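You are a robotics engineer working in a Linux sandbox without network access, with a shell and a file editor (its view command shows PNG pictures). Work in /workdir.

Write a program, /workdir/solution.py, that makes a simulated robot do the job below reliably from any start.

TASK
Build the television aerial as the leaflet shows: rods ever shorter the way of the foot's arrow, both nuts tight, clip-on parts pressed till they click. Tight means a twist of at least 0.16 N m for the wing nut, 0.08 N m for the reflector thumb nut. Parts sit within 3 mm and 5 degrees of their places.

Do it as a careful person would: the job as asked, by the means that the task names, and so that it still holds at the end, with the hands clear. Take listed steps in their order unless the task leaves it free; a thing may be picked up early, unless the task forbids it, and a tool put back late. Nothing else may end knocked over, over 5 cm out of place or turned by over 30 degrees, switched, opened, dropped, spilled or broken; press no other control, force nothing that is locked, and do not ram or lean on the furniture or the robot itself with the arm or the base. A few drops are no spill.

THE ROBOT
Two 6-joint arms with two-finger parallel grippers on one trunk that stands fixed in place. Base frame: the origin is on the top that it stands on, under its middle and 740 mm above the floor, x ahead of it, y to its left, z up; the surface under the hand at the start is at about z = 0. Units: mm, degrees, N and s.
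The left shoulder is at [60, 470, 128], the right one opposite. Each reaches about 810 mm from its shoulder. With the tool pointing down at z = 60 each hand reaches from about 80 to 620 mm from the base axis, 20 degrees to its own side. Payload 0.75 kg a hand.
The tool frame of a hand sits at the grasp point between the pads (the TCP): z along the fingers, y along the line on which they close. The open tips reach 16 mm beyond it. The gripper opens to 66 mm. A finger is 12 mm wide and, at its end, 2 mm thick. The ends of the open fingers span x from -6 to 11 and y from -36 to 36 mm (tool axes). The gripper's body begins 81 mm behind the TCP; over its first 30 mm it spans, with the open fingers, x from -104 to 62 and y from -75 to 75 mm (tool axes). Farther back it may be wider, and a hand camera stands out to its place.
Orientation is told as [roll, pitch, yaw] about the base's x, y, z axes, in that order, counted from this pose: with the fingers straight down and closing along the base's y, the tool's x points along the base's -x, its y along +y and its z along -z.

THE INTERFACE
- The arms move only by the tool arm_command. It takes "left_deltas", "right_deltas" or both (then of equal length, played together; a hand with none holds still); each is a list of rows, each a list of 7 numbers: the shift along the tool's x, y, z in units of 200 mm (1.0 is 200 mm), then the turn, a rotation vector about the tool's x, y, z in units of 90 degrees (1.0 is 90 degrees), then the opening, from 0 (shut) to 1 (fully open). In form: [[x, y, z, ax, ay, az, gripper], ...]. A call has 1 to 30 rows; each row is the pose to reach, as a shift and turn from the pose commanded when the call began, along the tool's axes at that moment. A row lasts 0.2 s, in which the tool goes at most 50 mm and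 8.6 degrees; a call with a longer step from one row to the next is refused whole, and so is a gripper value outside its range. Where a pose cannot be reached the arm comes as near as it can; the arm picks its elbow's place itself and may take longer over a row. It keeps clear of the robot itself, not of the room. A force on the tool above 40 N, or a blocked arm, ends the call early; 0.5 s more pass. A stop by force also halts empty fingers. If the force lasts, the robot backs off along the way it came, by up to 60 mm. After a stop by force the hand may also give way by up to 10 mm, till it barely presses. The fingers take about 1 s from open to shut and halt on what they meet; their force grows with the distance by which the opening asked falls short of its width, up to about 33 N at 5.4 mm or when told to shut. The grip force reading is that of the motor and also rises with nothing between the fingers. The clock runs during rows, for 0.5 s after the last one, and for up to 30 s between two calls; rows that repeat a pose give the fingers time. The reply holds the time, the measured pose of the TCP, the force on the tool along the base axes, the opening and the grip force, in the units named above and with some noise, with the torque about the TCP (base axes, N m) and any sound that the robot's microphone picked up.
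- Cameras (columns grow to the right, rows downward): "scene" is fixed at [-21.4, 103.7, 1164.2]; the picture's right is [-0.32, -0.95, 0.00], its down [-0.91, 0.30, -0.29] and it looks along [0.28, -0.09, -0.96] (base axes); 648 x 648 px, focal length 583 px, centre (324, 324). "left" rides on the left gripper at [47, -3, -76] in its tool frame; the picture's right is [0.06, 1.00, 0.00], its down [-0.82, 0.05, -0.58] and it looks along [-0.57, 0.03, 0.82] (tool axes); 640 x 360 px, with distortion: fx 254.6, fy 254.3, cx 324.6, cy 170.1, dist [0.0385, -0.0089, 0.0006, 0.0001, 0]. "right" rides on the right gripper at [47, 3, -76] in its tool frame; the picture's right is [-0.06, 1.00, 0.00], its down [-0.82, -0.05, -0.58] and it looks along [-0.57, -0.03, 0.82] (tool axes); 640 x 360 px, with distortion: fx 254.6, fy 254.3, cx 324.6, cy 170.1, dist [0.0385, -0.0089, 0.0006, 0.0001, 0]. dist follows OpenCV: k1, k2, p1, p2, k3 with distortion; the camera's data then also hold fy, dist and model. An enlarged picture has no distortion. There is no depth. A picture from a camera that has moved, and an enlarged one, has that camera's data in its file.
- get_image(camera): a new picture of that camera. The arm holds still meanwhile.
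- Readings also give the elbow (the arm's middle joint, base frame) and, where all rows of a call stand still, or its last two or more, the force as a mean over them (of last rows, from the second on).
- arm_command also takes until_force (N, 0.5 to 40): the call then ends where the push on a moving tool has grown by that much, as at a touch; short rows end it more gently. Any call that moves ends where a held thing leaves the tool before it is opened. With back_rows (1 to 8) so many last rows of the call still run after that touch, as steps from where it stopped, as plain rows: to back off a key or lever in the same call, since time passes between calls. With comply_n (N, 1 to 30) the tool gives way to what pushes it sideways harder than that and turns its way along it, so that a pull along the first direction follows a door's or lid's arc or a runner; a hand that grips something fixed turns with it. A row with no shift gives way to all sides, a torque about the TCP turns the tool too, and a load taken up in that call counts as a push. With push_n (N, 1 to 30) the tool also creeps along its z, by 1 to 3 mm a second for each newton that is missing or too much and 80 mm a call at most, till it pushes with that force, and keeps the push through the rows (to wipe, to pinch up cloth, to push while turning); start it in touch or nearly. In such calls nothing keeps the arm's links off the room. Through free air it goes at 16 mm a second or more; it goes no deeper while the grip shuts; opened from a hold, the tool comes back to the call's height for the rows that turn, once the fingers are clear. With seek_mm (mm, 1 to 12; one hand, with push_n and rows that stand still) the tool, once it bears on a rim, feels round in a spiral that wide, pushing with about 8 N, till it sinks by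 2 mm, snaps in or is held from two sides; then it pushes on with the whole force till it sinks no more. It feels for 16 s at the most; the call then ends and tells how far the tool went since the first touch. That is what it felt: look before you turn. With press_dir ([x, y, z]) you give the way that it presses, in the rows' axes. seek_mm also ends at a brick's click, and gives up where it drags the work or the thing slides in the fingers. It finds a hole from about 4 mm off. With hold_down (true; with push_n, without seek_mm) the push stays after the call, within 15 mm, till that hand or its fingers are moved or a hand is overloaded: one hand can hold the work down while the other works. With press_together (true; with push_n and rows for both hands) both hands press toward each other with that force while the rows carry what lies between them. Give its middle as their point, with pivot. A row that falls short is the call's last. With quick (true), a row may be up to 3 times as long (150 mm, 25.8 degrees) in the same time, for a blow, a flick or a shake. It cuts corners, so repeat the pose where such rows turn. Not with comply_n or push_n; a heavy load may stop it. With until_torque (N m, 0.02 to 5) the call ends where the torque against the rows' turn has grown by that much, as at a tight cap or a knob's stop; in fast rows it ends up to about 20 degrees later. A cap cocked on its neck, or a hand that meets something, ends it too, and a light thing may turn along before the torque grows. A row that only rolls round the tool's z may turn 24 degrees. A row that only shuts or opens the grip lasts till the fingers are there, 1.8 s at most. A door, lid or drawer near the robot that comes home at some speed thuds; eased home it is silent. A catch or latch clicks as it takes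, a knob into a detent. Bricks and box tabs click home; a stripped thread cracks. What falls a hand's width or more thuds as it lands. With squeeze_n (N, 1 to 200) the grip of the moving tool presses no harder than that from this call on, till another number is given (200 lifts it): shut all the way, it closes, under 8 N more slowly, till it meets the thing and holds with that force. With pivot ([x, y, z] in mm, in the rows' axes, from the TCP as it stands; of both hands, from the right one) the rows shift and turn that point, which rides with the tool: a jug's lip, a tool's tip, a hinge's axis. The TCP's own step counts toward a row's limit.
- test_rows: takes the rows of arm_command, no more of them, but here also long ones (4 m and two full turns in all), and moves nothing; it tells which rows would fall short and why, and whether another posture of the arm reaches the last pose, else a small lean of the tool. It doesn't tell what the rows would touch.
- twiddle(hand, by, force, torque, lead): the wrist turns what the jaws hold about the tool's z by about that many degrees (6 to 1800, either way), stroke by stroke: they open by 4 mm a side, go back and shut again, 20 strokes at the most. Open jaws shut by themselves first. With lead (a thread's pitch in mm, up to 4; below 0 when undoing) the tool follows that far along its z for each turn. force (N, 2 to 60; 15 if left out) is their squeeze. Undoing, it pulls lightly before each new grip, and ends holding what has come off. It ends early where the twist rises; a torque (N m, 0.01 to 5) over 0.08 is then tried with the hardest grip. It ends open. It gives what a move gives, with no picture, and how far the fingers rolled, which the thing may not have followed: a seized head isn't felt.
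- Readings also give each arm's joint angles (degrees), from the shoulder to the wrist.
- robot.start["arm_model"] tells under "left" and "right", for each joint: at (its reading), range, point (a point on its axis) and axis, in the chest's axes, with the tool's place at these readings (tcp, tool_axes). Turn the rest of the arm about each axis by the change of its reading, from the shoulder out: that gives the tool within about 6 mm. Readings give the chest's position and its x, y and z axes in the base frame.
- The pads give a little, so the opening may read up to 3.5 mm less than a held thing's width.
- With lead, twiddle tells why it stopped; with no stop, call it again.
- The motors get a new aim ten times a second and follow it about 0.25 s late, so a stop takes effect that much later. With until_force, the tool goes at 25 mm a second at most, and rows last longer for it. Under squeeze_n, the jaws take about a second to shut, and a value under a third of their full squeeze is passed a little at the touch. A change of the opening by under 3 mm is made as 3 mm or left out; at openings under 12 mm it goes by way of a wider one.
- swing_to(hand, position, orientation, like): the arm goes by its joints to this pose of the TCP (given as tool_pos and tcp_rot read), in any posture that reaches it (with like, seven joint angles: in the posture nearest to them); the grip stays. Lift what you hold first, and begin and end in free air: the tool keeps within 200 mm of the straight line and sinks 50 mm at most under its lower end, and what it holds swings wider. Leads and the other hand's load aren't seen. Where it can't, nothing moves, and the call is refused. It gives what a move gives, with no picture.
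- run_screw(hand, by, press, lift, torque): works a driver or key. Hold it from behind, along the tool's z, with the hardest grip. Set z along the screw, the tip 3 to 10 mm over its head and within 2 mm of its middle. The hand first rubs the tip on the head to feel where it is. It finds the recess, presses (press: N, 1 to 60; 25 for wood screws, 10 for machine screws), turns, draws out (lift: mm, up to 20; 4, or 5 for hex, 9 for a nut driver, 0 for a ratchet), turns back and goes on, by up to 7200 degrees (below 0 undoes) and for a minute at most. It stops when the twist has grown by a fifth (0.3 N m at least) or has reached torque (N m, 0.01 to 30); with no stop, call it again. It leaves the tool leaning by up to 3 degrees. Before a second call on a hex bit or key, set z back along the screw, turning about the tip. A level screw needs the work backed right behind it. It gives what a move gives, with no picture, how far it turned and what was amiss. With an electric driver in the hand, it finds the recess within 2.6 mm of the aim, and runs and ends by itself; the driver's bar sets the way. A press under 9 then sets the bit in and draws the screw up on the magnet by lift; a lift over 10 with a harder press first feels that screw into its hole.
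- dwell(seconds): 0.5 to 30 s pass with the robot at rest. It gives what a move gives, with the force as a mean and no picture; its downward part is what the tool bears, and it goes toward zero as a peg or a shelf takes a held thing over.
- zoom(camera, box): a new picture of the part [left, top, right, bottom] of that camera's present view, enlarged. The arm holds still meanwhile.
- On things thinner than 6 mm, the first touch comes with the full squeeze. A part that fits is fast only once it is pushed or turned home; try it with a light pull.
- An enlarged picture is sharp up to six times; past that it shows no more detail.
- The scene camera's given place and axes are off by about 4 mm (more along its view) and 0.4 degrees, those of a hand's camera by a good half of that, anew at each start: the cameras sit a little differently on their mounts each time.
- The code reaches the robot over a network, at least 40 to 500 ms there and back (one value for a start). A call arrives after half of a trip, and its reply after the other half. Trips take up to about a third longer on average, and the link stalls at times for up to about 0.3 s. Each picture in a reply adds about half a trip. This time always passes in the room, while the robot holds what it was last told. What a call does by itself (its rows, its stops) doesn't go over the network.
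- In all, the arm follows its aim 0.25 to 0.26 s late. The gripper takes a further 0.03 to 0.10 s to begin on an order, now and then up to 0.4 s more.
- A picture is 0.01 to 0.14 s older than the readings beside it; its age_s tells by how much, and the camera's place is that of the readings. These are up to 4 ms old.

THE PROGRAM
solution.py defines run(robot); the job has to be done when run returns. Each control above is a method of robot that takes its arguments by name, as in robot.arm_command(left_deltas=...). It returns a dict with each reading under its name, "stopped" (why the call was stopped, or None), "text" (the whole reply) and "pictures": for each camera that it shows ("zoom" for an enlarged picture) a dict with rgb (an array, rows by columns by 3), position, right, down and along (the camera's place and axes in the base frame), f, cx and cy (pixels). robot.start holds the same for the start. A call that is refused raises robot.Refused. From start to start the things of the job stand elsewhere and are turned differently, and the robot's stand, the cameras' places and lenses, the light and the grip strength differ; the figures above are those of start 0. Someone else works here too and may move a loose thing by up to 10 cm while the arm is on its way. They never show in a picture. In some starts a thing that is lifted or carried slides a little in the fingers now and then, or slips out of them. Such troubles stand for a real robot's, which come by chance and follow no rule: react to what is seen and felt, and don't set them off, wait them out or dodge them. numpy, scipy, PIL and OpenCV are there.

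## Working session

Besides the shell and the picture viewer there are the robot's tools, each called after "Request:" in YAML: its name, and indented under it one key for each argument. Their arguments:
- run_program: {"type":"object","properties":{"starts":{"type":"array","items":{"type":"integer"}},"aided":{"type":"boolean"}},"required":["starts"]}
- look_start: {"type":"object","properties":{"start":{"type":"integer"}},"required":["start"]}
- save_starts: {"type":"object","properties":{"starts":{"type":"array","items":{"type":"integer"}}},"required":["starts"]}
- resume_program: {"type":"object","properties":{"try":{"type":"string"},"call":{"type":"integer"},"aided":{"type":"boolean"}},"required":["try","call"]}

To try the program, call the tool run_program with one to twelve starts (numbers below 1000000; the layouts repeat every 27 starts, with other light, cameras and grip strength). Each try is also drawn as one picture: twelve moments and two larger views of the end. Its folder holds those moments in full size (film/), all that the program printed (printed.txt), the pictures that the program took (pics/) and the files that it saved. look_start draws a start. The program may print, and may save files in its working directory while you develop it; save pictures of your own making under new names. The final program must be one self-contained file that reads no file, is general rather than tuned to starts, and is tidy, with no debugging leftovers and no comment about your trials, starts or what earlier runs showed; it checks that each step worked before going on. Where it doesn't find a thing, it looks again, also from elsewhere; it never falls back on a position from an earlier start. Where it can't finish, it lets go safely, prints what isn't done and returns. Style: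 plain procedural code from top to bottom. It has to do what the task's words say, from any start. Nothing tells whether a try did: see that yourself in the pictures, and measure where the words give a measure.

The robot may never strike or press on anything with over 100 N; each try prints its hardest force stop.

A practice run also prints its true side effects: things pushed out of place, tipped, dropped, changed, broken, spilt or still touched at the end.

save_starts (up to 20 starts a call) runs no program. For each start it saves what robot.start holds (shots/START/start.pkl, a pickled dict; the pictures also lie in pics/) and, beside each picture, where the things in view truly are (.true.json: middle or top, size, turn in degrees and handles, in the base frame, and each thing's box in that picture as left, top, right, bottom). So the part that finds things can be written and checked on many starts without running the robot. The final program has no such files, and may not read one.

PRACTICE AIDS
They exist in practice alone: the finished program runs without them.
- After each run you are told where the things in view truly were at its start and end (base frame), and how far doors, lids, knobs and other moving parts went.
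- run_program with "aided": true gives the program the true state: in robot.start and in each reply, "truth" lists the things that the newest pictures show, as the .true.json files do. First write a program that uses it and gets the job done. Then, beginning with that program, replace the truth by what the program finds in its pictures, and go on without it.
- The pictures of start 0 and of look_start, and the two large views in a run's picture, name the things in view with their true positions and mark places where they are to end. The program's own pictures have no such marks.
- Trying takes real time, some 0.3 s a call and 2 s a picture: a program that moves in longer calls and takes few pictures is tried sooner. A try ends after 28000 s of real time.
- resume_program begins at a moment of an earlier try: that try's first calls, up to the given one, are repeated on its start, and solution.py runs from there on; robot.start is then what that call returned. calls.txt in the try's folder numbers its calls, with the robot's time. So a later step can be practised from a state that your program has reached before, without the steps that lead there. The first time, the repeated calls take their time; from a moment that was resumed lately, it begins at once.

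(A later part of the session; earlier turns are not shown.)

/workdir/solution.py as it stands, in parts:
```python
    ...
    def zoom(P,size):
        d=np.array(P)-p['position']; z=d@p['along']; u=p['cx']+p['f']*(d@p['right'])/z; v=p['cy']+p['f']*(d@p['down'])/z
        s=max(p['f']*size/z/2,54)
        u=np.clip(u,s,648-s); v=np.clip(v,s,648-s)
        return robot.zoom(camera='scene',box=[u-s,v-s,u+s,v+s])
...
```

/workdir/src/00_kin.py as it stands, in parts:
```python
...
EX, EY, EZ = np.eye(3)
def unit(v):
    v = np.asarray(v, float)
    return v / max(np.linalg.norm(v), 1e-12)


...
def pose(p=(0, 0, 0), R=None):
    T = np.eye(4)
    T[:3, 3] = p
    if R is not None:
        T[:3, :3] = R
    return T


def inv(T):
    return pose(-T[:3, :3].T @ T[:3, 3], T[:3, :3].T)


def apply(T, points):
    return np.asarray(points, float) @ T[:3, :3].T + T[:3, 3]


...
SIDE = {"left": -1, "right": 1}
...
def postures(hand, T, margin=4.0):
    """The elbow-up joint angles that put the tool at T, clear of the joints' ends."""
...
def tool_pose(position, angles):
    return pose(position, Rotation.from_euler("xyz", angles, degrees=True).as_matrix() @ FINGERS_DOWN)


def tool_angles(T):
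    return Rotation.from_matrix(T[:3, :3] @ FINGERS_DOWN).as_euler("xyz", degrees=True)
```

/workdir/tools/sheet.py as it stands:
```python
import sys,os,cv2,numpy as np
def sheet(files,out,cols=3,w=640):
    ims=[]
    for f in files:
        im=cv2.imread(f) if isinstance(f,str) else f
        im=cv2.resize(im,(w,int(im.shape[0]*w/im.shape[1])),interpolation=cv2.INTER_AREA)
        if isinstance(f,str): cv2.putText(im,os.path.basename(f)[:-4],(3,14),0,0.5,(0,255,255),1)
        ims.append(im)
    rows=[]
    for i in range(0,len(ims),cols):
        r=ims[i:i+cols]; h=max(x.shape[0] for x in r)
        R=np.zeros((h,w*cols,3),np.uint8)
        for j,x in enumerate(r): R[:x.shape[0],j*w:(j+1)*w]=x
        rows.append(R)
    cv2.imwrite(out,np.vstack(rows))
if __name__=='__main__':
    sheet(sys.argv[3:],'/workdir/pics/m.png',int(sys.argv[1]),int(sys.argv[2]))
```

View /workdir/pics/m.png

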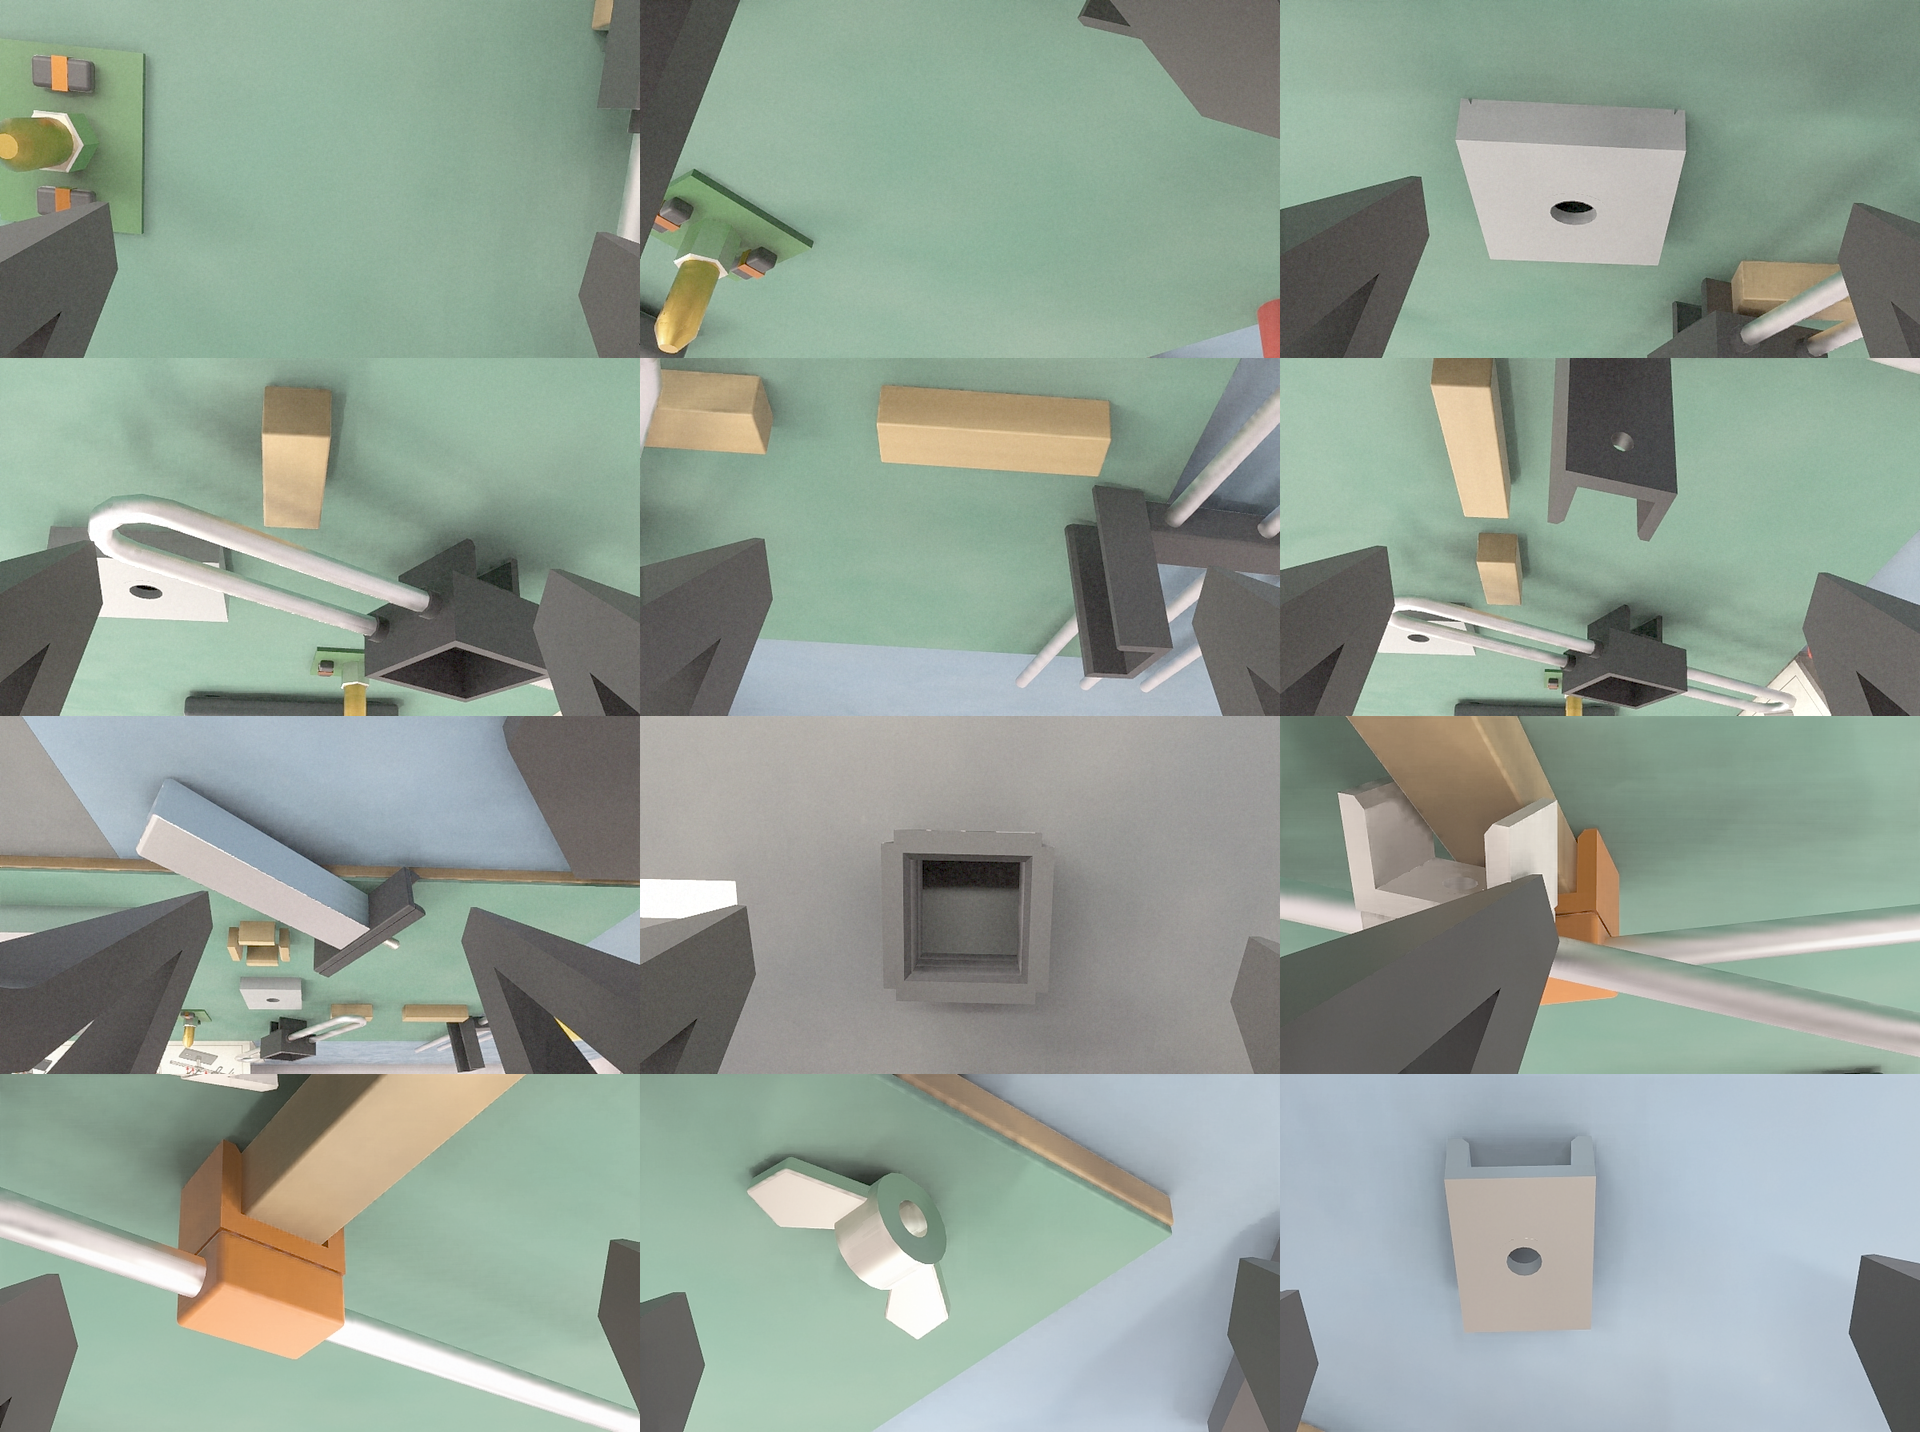

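```bash
cd /workdir; cat > tools/ortho.py <<'E'
import cv2,numpy as np
def ortho(p,c,yaw,z,w,h,s,step=10):
    a=np.radians(yaw); ex=np.array([np.cos(a),np.sin(a),0]); ey=np.array([-np.sin(a),np.cos(a),0])
    u,v=np.meshgrid((np.arange(int(w*s))+.5)/s-w/2,h/2-(np.arange(int(h*s))+.5)/s)
    P=np.array([c[0],c[1],z])+u[...,None]*ex+v[...,None]*ey-p['position']
    d=P@p['along']
    im=cv2.remap(p['rgb'][...,::-1],(p['cx']+p['f']*(P@p['right'])/d-.5).astype('f4'),(p['cy']+p['f']*(P@p['down'])/d-.5).astype('f4'),cv2.INTER_CUBIC)
    im=(255*(im/255.)**0.7).astype(np.uint8)
    for x in range(-(w//2//step)*step,w//2+1,step):
        X=int((x+w/2)*s); cv2.line(im,(X,0),(X,6),(0,255,255)); cv2.putText(im,str(x),(X-8,16),0,0.33,(0,255,255))
    for y in range(-(h//2//step)*step,h//2+1,step):
        Y=int((h/2-y)*s); cv2.line(im,(0,Y),(6,Y),(0,255,255)); cv2.putText(im,str(y),(8,Y+3),0,0.33,(0,255,255))
    return im
def best(L,c):
    o=[]
    for p in L:
        d=np.array(c)-p['position']; z=d@p['along']; o.append(np.hypot(p['cx']+p['f']*(d@p['right'])/z-324,p['cy']+p['f']*(d@p['down'])/z-324))
    return L[int(np.argmin(o))]
E
rm pics/m.png; python3 - <<'E'
import cv2,numpy as np,sys,pickle
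sys.path.insert(0,'tools')
from sheet import sheet
from ortho import *
ims=[]
for st,n,z,w,h,s in ((1,'aerial mast',28,160,100,4),(3,'aerial mast',28,160,100,4),(2,'red aerial rod',22,80,50,8),(1,'wing nut',16,80,50,8),(2,'reflector thumb nut',8,80,50,8),(1,'balun board',10,80,50,8),(1,'reflector grid',22,128,80,5),(1,'dipole loop',44,128,80,5)):
    t=pickle.load(open(f'runs/004_start{st}/tiles.pkl','rb'))['truth'][n]
    p=best(pickle.load(open(f'runs/004_start{st}/close.pkl','rb')),t['centre'])
    ims.append(ortho(p,t['centre'],t['yaw']+(90 if n=='aerial mast' else 0),z,w,h,s))
L=pickle.load(open(f'runs/004_start1/tiles.pkl','rb'))['tiles']
ims.append(ortho(best(L,[365,30,18]),[365,30],-90,18,320,200,2,20))
sheet(ims,'pics/m.png',3,640)
t=pickle.load(open(f'runs/004_start1/tiles.pkl','rb'))['truth']['aerial boom']
p=best(pickle.load(open(f'runs/004_start1/close.pkl','rb')),t['centre'])
im=ortho(p,t['centre'],-90,23,480,40,4)
cv2.imwrite('pics/m.png',np.vstack([cv2.imread('pics/m.png'),im]))
E
```

```text
(no output)
```

View /workdir/pics/m.png

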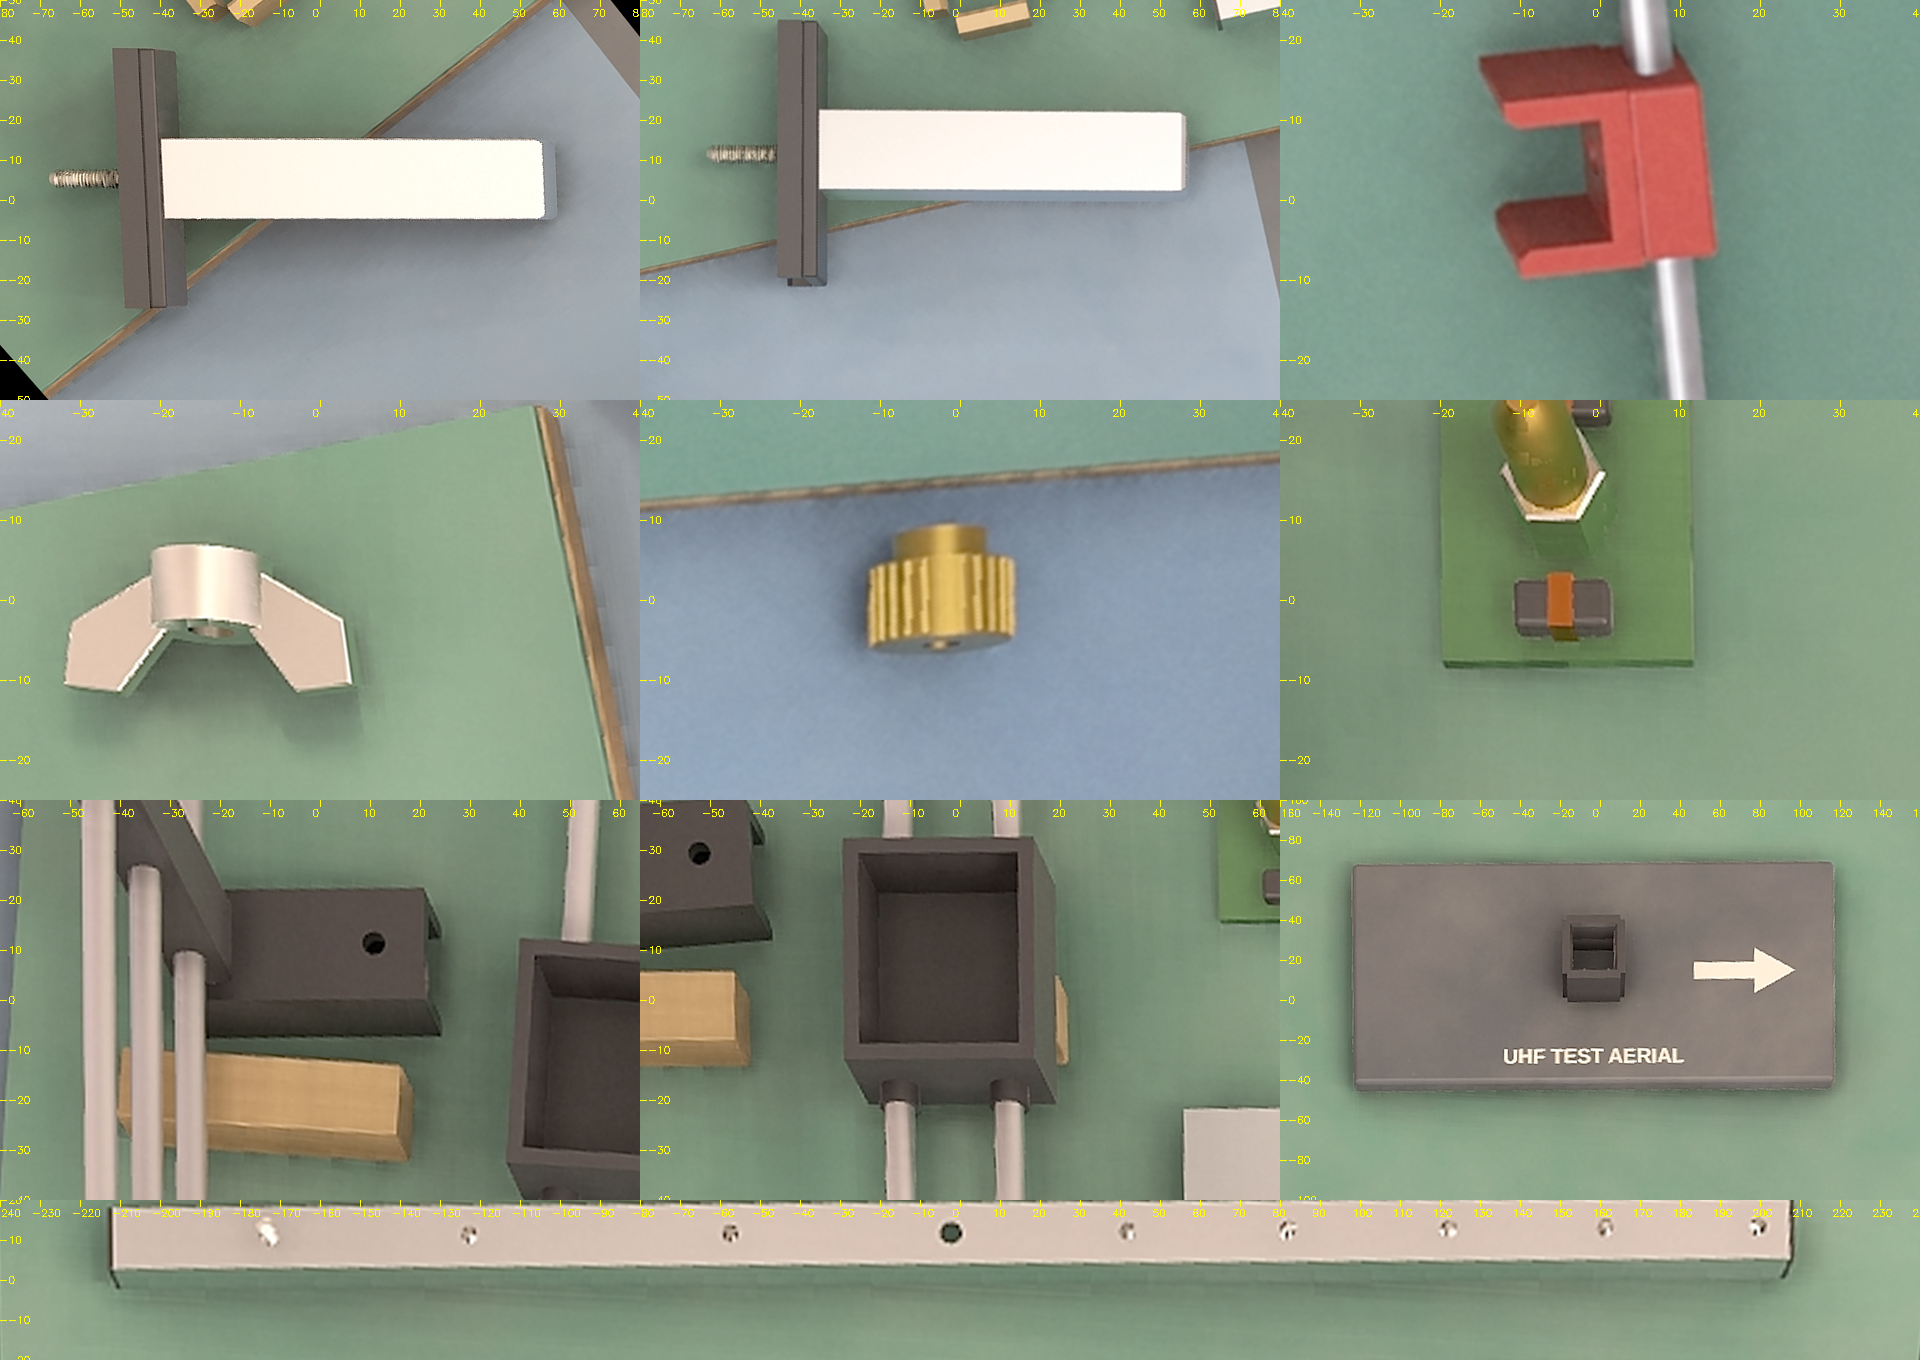

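```bash
cd /workdir
cat > src/10_solids.py <<'E'

# ---------------------------------------------------------------- shapes: unions of convex solids

def loft(a, b, colour, smooth=False, caps=True):
    """The convex solid between two polygons with matching corners."""
    a, b = np.array(a, float), np.array(b, float)
    centre, n = np.vstack([a, b]).mean(0), len(a)
    a2, b2 = np.roll(a, -1, 0), np.roll(b, -1, 0)
    normals = np.vstack([np.cross(b2 - a, b - a2), np.cross(a, a2).sum(0), np.cross(b, b2).sum(0)])
    on = np.vstack([(a + b + a2 + b2) / 4, a.mean(0), b.mean(0)])
    normals *= np.sign(np.sum(normals * (on - centre), 1))[:, None] / np.linalg.norm(normals, axis=1)[:, None]
    edges = [(a[i], b[i], normals[i], normals[(i - 1) % n], smooth) for i in range(n)]
    if caps:
        edges += [(a[i], a2[i], normals[i], normals[n], False) for i in range(n)]
        edges += [(b[i], b2[i], normals[i], normals[n + 1], False) for i in range(n)]
    return {"planes": np.column_stack([normals, np.sum(normals * on, 1)]), "edges": edges,
            "corners": np.vstack([a, b]), "colour": colour}


def prism(outline, axis, low, high, colour):
    """An outline in the other two axes, drawn out along axis 0, 1 or 2."""
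    return loft(np.insert(np.array(outline, float), axis, low, 1),
                np.insert(np.array(outline, float), axis, high, 1), colour)


def span(size):
    return (-size / 2, size / 2) if np.isscalar(size) else size


def block(x, y, z, colour):
    """A box; each extent is a centred size or a (low, high) pair."""
    (x0, x1), (y0, y1) = span(x), span(y)
    return prism([(x0, y0), (x1, y0), (x1, y1), (x0, y1)], 2, *span(z), colour)


def circle(centre, axis, diameter, sides):
    u = unit(np.cross(axis, EY if abs(unit(axis)[1]) < 0.9 else EX))
    angles = np.arange(sides)[:, None] * 2 * np.pi / sides
    return np.array(centre) + diameter / 2 * (np.cos(angles) * u + np.sin(angles) * np.cross(unit(axis), u))


def tube(p, q, diameter, colour, end=None, sides=16, caps=True):
    axis = np.subtract(q, p)
    return loft(circle(p, axis, diameter, sides), circle(q, axis, end or diameter, sides), colour, sides > 6, caps)


def post(x, z0, z1, diameter, colour, end=None, sides=20):
    return tube((x, 0, z0), (x, 0, z1), diameter, colour, end, sides)


def mark(outline, normal):
    """A closed line drawn on a face."""
    outline, normal = np.array(outline, float), np.array(normal, float)
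    return {"edges": [(p, q, normal, normal, False) for p, q in zip(outline, np.roll(outline, -1, 0))]}


def hole(x, z, diameter, facing=1):
    return mark(circle((x, 0, z), EZ, diameter, 16), EZ * facing)


def mirrored(make):
    return [piece for s in (1, -1) for piece in make(s)]


def depth_outside(shape, points):
    """For each point, about how far it lies outside each solid (below zero: inside)."""
    planes = shape["planes"]
    return np.maximum.reduceat(points @ planes[:, :3].T - planes[:, 3], shape["first"], axis=1)


def make_shape(pieces, step=0.7):
    """Joins solids and marks and samples their edges; seams in a flush face are no edges."""
    solids = [s for s in pieces if "planes" in s]
    edges = [(*e, s.get("colour")) for s in pieces for e in s["edges"]]
    shape = {"solids": solids, "planes": np.vstack([s["planes"] for s in solids]),
             "first": np.cumsum([0] + [len(s["planes"]) for s in solids[:-1]]),
             "corners": np.vstack([s["corners"] for s in solids])}
    p, q, na, nb, smooth, colour = (np.array(column) for column in zip(*edges))
    counts = np.maximum(1, np.round(np.linalg.norm(q - p, axis=1) / step).astype(int))
    index = np.repeat(np.arange(len(edges)), counts)
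    share = np.concatenate([(np.arange(n) + 0.5) / n for n in counts])
    points = p[index] + share[:, None] * (q - p)[index]

    def covered(offsets):
        chunks = np.array_split(points + offsets[index], 1 + len(points) // 2000)
        return np.concatenate([depth_outside(shape, c).min(1) < 0 for c in chunks])

    past_a, past_b = covered(0.1 * na - 0.05 * nb), covered(0.1 * nb - 0.05 * na)
    real = np.where(covered(0.1 * (na + nb)), past_a != past_b, ~past_a & ~past_b)
    index, share, points = index[real], share[real], points[real]
    along = (q - p) / np.linalg.norm(q - p, axis=1)[:, None]
    shape.update(points=points, along=along[index], na=na[index], nb=nb[index], smooth=smooth[index],
                 colour=colour[index], edge=index, share=share, ends=(p, q))
    shape["probes"] = points[np.unique(np.round(points / 3.0), axis=0, return_index=True)[1]]
    shape["centre"] = (shape["corners"].min(0) + shape["corners"].max(0)) / 2
    shape["radius"] = np.linalg.norm(shape["corners"] - shape["centre"], axis=1).max()
    return shape

E
cat > /tmp/survey.py <<'E'
import time,os,pickle
def run(robot):
    log=[]; R={}
    def sw(h,T):
        qs=postures(h,T)
        if not qs: print('no ik',h,T[:3,3]); return None
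        q=qs[0]
        try: r=robot.swing_to(hand=h,position=T[:3,3].tolist(),orientation=tool_angles(T).tolist(),like=[q[0],q[1],0,q[2],q[3],q[4],q[5]])
        except robot.Refused as e: print('refused',e); return None
        if r['stopped']: print(r['stopped'])
        R.update({k:v for k,v in r.items() if k!='pictures'}); return r
    def shot(h,P,size,tag):
        T=tool_pose(R[h+'_tool_pos'],R[h+'_tcp_rot'])
        s=SIDE[h]
        C=T@pose([47,3*s,-76],np.array([[-.06*s,1,0],[-.82,-.05*s,-.58],[-.57,-.03*s,.82]]).T)
        if P is None: box=[0,0,640,360]
        else:
            d=apply(inv(C),P); u=324.6+254.6*d[0]/d[2]; v=170+254.6*d[1]/d[2]; w=min(max(254.6*size/d[2]/2,30),180)
            if not(0<u<640 and 0<v<360): print('out of view',tag); return
            u=np.clip(u,w*16/9,640-w*16/9); v=np.clip(v,w,360-w); box=[u-w*16/9,v-w,u+w*16/9,v+w]
        g=robot.zoom(camera=h,box=box)
        log.append(dict(hand=h,tag=tag,reply=dict(R),pic=g['pictures']['zoom']))
    def grip(h,o):
        r=robot.arm_command(**{h+'_deltas':[[0,0,0,0,0,0,o]]*2}); R.update({k:v for k,v in r.items() if k!='pictures'})
    sw('right',tool_pose([130,-630,280],[0,0,-60]))
    things={'balun':((400,285,22),70),'lid':((315,285,13),70),'dipole':((360,350,26),90),'reflector':((388,418,45),130),'cap':((508,296,17),60),'foot':((365,30,30),80),'stud':((205,190,20),80),'mast':((168,307,18),130),'loop':((280,350,30),90),
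       'rod':((385,-225,21),60),'thumb':((273,-269,15),50),'wing':((213,-397,15),60),'clamp':((113,-293,6),60),'tip':((205,-170,20),70),'hole':((205,20,20),90)}
    def station(h,p,ang,names):
        if sw(h,tool_pose(p,ang)) is None: return
        shot(h,None,0,'wide')
        for n in names: shot(h,*things[n],n)
    station('left',[330,320,150],[0,10,0],['balun','lid','dipole','reflector','cap'])
    station('left',[230,300,140],[0,-10,0],['balun','lid','dipole','reflector','cap','loop'])
    station('left',[370,120,140],[0,-10,80],['balun','lid','dipole','reflector'])
    station('left',[400,500,170],[0,0,-90],['balun','lid','dipole','reflector'])
    station('left',[290,180,140],[0,-10,40],['balun','lid','dipole','reflector','cap'])
    station('left',[330,150,140],[0,0,-80],['foot'])
    station('left',[260,40,130],[0,-10,0],['foot'])
    station('left',[220,180,130],[0,10,-60],['stud','hole'])
    station('left',[130,190,130],[0,0,0],['stud'])
    station('left',[260,400,140],[0,0,-135],['mast','stud'])
    station('left',[190,290,150],[0,10,-30],['mast'])
    sw('left',tool_pose([300,150,250],[0,0,0]))
    station('right',[385,-330,110],[0,0,90],['rod'])
    station('right',[385,-130,110],[0,0,-90],['rod'])
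    station('right',[280,-230,110],[0,0,0],['rod','thumb'])
    station('right',[290,-350,110],[0,0,110],['thumb','tip'])
    station('right',[250,-440,110],[0,0,140],['wing','thumb','clamp'])
    station('right',[230,-400,120],[0,10,10],['wing'])
    station('right',[170,-290,120],[0,0,-150],['clamp'])
    station('right',[205,-260,120],[0,0,90],['tip','hole'])
    # the gripper itself
    for o in (0.0,0.2,0.5,1.0):
        grip('right',o); shot('right',None,0,'own')
    sw('right',tool_pose([300,-180,260],[0,-55,90]))
    for yaw,o in ((0,1.0),(0,0.0),(90,0.0),(90,1.0),(-90,1.0),(45,1.0)):
        sw('left',tool_pose([300,120,250],[0,0,yaw])); grip('left',o)
        shot('right',np.array([300,120,340.]),330,'gripper'); shot('right',np.array([300,120,280.]),130,'fingers')
    pickle.dump(log,open('survey.pkl','wb'))
E
cat src/00_kin.py /tmp/survey.py > solution.py
```

```text
(no output)
```

Request:
run_program:
  starts: [1]

```text
start 1: the program ran to its end; ended at 97 s after 118 calls; force stops 0; side effects: none; picture: runs/005_start1/film.png
truly, at the start (base frame, mm): aerial boom middle [205.0, 20.0, 20.0], turned -90.0 degrees; boom clamp middle [113.0, -293.0, 6.0], turned -138.0 degrees; reflector grid middle [388.0, 418.0, 58.0], turned -86.0 degrees; balun board middle [400.0, 285.0, 24.0], turned -90.0 degrees; aerial mast middle [168.0, 307.0, 18.0], turned 142.0 degrees; wing nut middle [213.0, -397.0, 15.0], turned 169.0 degrees; red aerial rod middle [385.0, -330.0, 21.0], turned -90.0 degrees; orange aerial rod middle [385.0, -225.0, 21.0], turned -90.0 degrees; yellow aerial rod middle [385.0, -400.0, 21.0], turned -90.0 degrees; green aerial rod middle [385.0, -295.0, 21.0], turned -90.0 degrees; blue aerial rod middle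 [385.0, -365.0, 21.0], turned -90.0 degrees; white aerial rod middle [385.0, -260.0, 21.0], turned -90.0 degrees; reflector thumb nut middle [273.0, -269.0, 15.0], turned 37.0 degrees; dipole loop middle [360.0, 350.0, 26.0], turned -90.0 degrees; grey dipole lid middle [315.0, 285.0, 13.0], turned -90.0 degrees; aerial foot middle [365.0, 30.0, 28.0], turned -90.0 degrees
truly, at the end (base frame, mm): aerial boom middle [205.0, 20.0, 20.0], turned -90.0 degrees; boom clamp middle [113.0, -293.0, 6.0], turned -138.0 degrees; reflector grid middle [388.0, 418.0, 58.0], turned -86.0 degrees; balun board middle [400.0, 285.0, 24.0], turned -90.0 degrees; aerial mast middle [168.0, 307.0, 18.0], turned 142.0 degrees; wing nut middle [213.0, -397.0, 15.0], turned 169.0 degrees; red aerial rod middle [385.0, -330.0, 21.0], turned -90.0 degrees; orange aerial rod middle [385.0, -225.0, 21.0], turned -90.0 degrees; yellow aerial rod middle [385.0, -400.0, 21.0], turned -90.0 degrees; green aerial rod middle [385.0, -295.0, 21.0], turned -90.0 degrees; blue aerial rod middle [385.0, -365.0, 21.0], turned -90.0 degrees; white aerial rod middle [385.0, -260.0, 21.0], turned -90.0 degrees; reflector thumb nut middle [273.0, -269.0, 15.0], turned 37.0 degrees; dipole loop middle [360.0, 350.0, 26.0], turned -90.0 degrees; grey dipole lid middle [315.0, 285.0, 13.0], turned -90.0 degrees; red dust cap middle [508.0, 296.0, 17.0], turned -93.0 degrees
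```

```bash
cd /workdir; cat runs/005_start1/printed.txt; python3 - <<'E'
import cv2,numpy as np,sys,pickle
sys.path.insert(0,'tools')
from sheet import sheet
L=pickle.load(open('runs/005_start1/survey.pkl','rb'))
print([(i,l['tag']) for i,l in enumerate(L)])
ims=[]
for i,l in enumerate(L):
    if l['tag'] in('own','gripper','fingers'):
        im=(255*(l['pic']['rgb'][...,::-1]/255.)**0.6).astype(np.uint8).copy(); cv2.putText(im,str(i),(3,14),0,0.5,(0,255,255)); ims.append(im)
sheet(ims[:1]+ims[2:4]+ims[4:13],'pics/m.png',3,640)
E
```

```text
[(0, 'wide'), (1, 'balun'), (2, 'lid'), (3, 'dipole'), (4, 'reflector'), (5, 'cap'), (6, 'wide'), (7, 'balun'), (8, 'lid'), (9, 'dipole'), (10, 'reflector'), (11, 'cap'), (12, 'loop'), (13, 'wide'), (14, 'balun'), (15, 'lid'), (16, 'dipole'), (17, 'reflector'), (18, 'wide'), (19, 'balun'), (20, 'lid'), (21, 'dipole'), (22, 'reflector'), (23, 'wide'), (24, 'balun'), (25, 'lid'), (26, 'dipole'), (27, 'reflector'), (28, 'cap'), (29, 'wide'), (30, 'foot'), (31, 'wide'), (32, 'foot'), (33, 'wide'), (34, 'stud'), (35, 'hole'), (36, 'wide'), (37, 'stud'), (38, 'wide'), (39, 'mast'), (40, 'stud'), (41, 'wide'), (42, 'mast'), (43, 'wide'), (44, 'rod'), (45, 'wide'), (46, 'rod'), (47, 'wide'), (48, 'rod'), (49, 'thumb'), (50, 'wide'), (51, 'thumb'), (52, 'tip'), (53, 'wide'), (54, 'wing'), (55, 'thumb'), (56, 'clamp'), (57, 'wide'), (58, 'wing'), (59, 'wide'), (60, 'clamp'), (61, 'wide'), (62, 'tip'), (63, 'hole'), (64, 'own'), (65, 'own'), (66, 'own'), (67, 'own'), (68, 'gripper'), (69, 'fingers'), (70, 'gripper'), (71, 'fingers'), (72, 'gripper'), (73, 'fingers'), (74, 'gripper'), (75, 'fingers'), (76, 'gripper'), (77, 'fingers'), (78, 'gripper'), (79, 'fingers')]
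```

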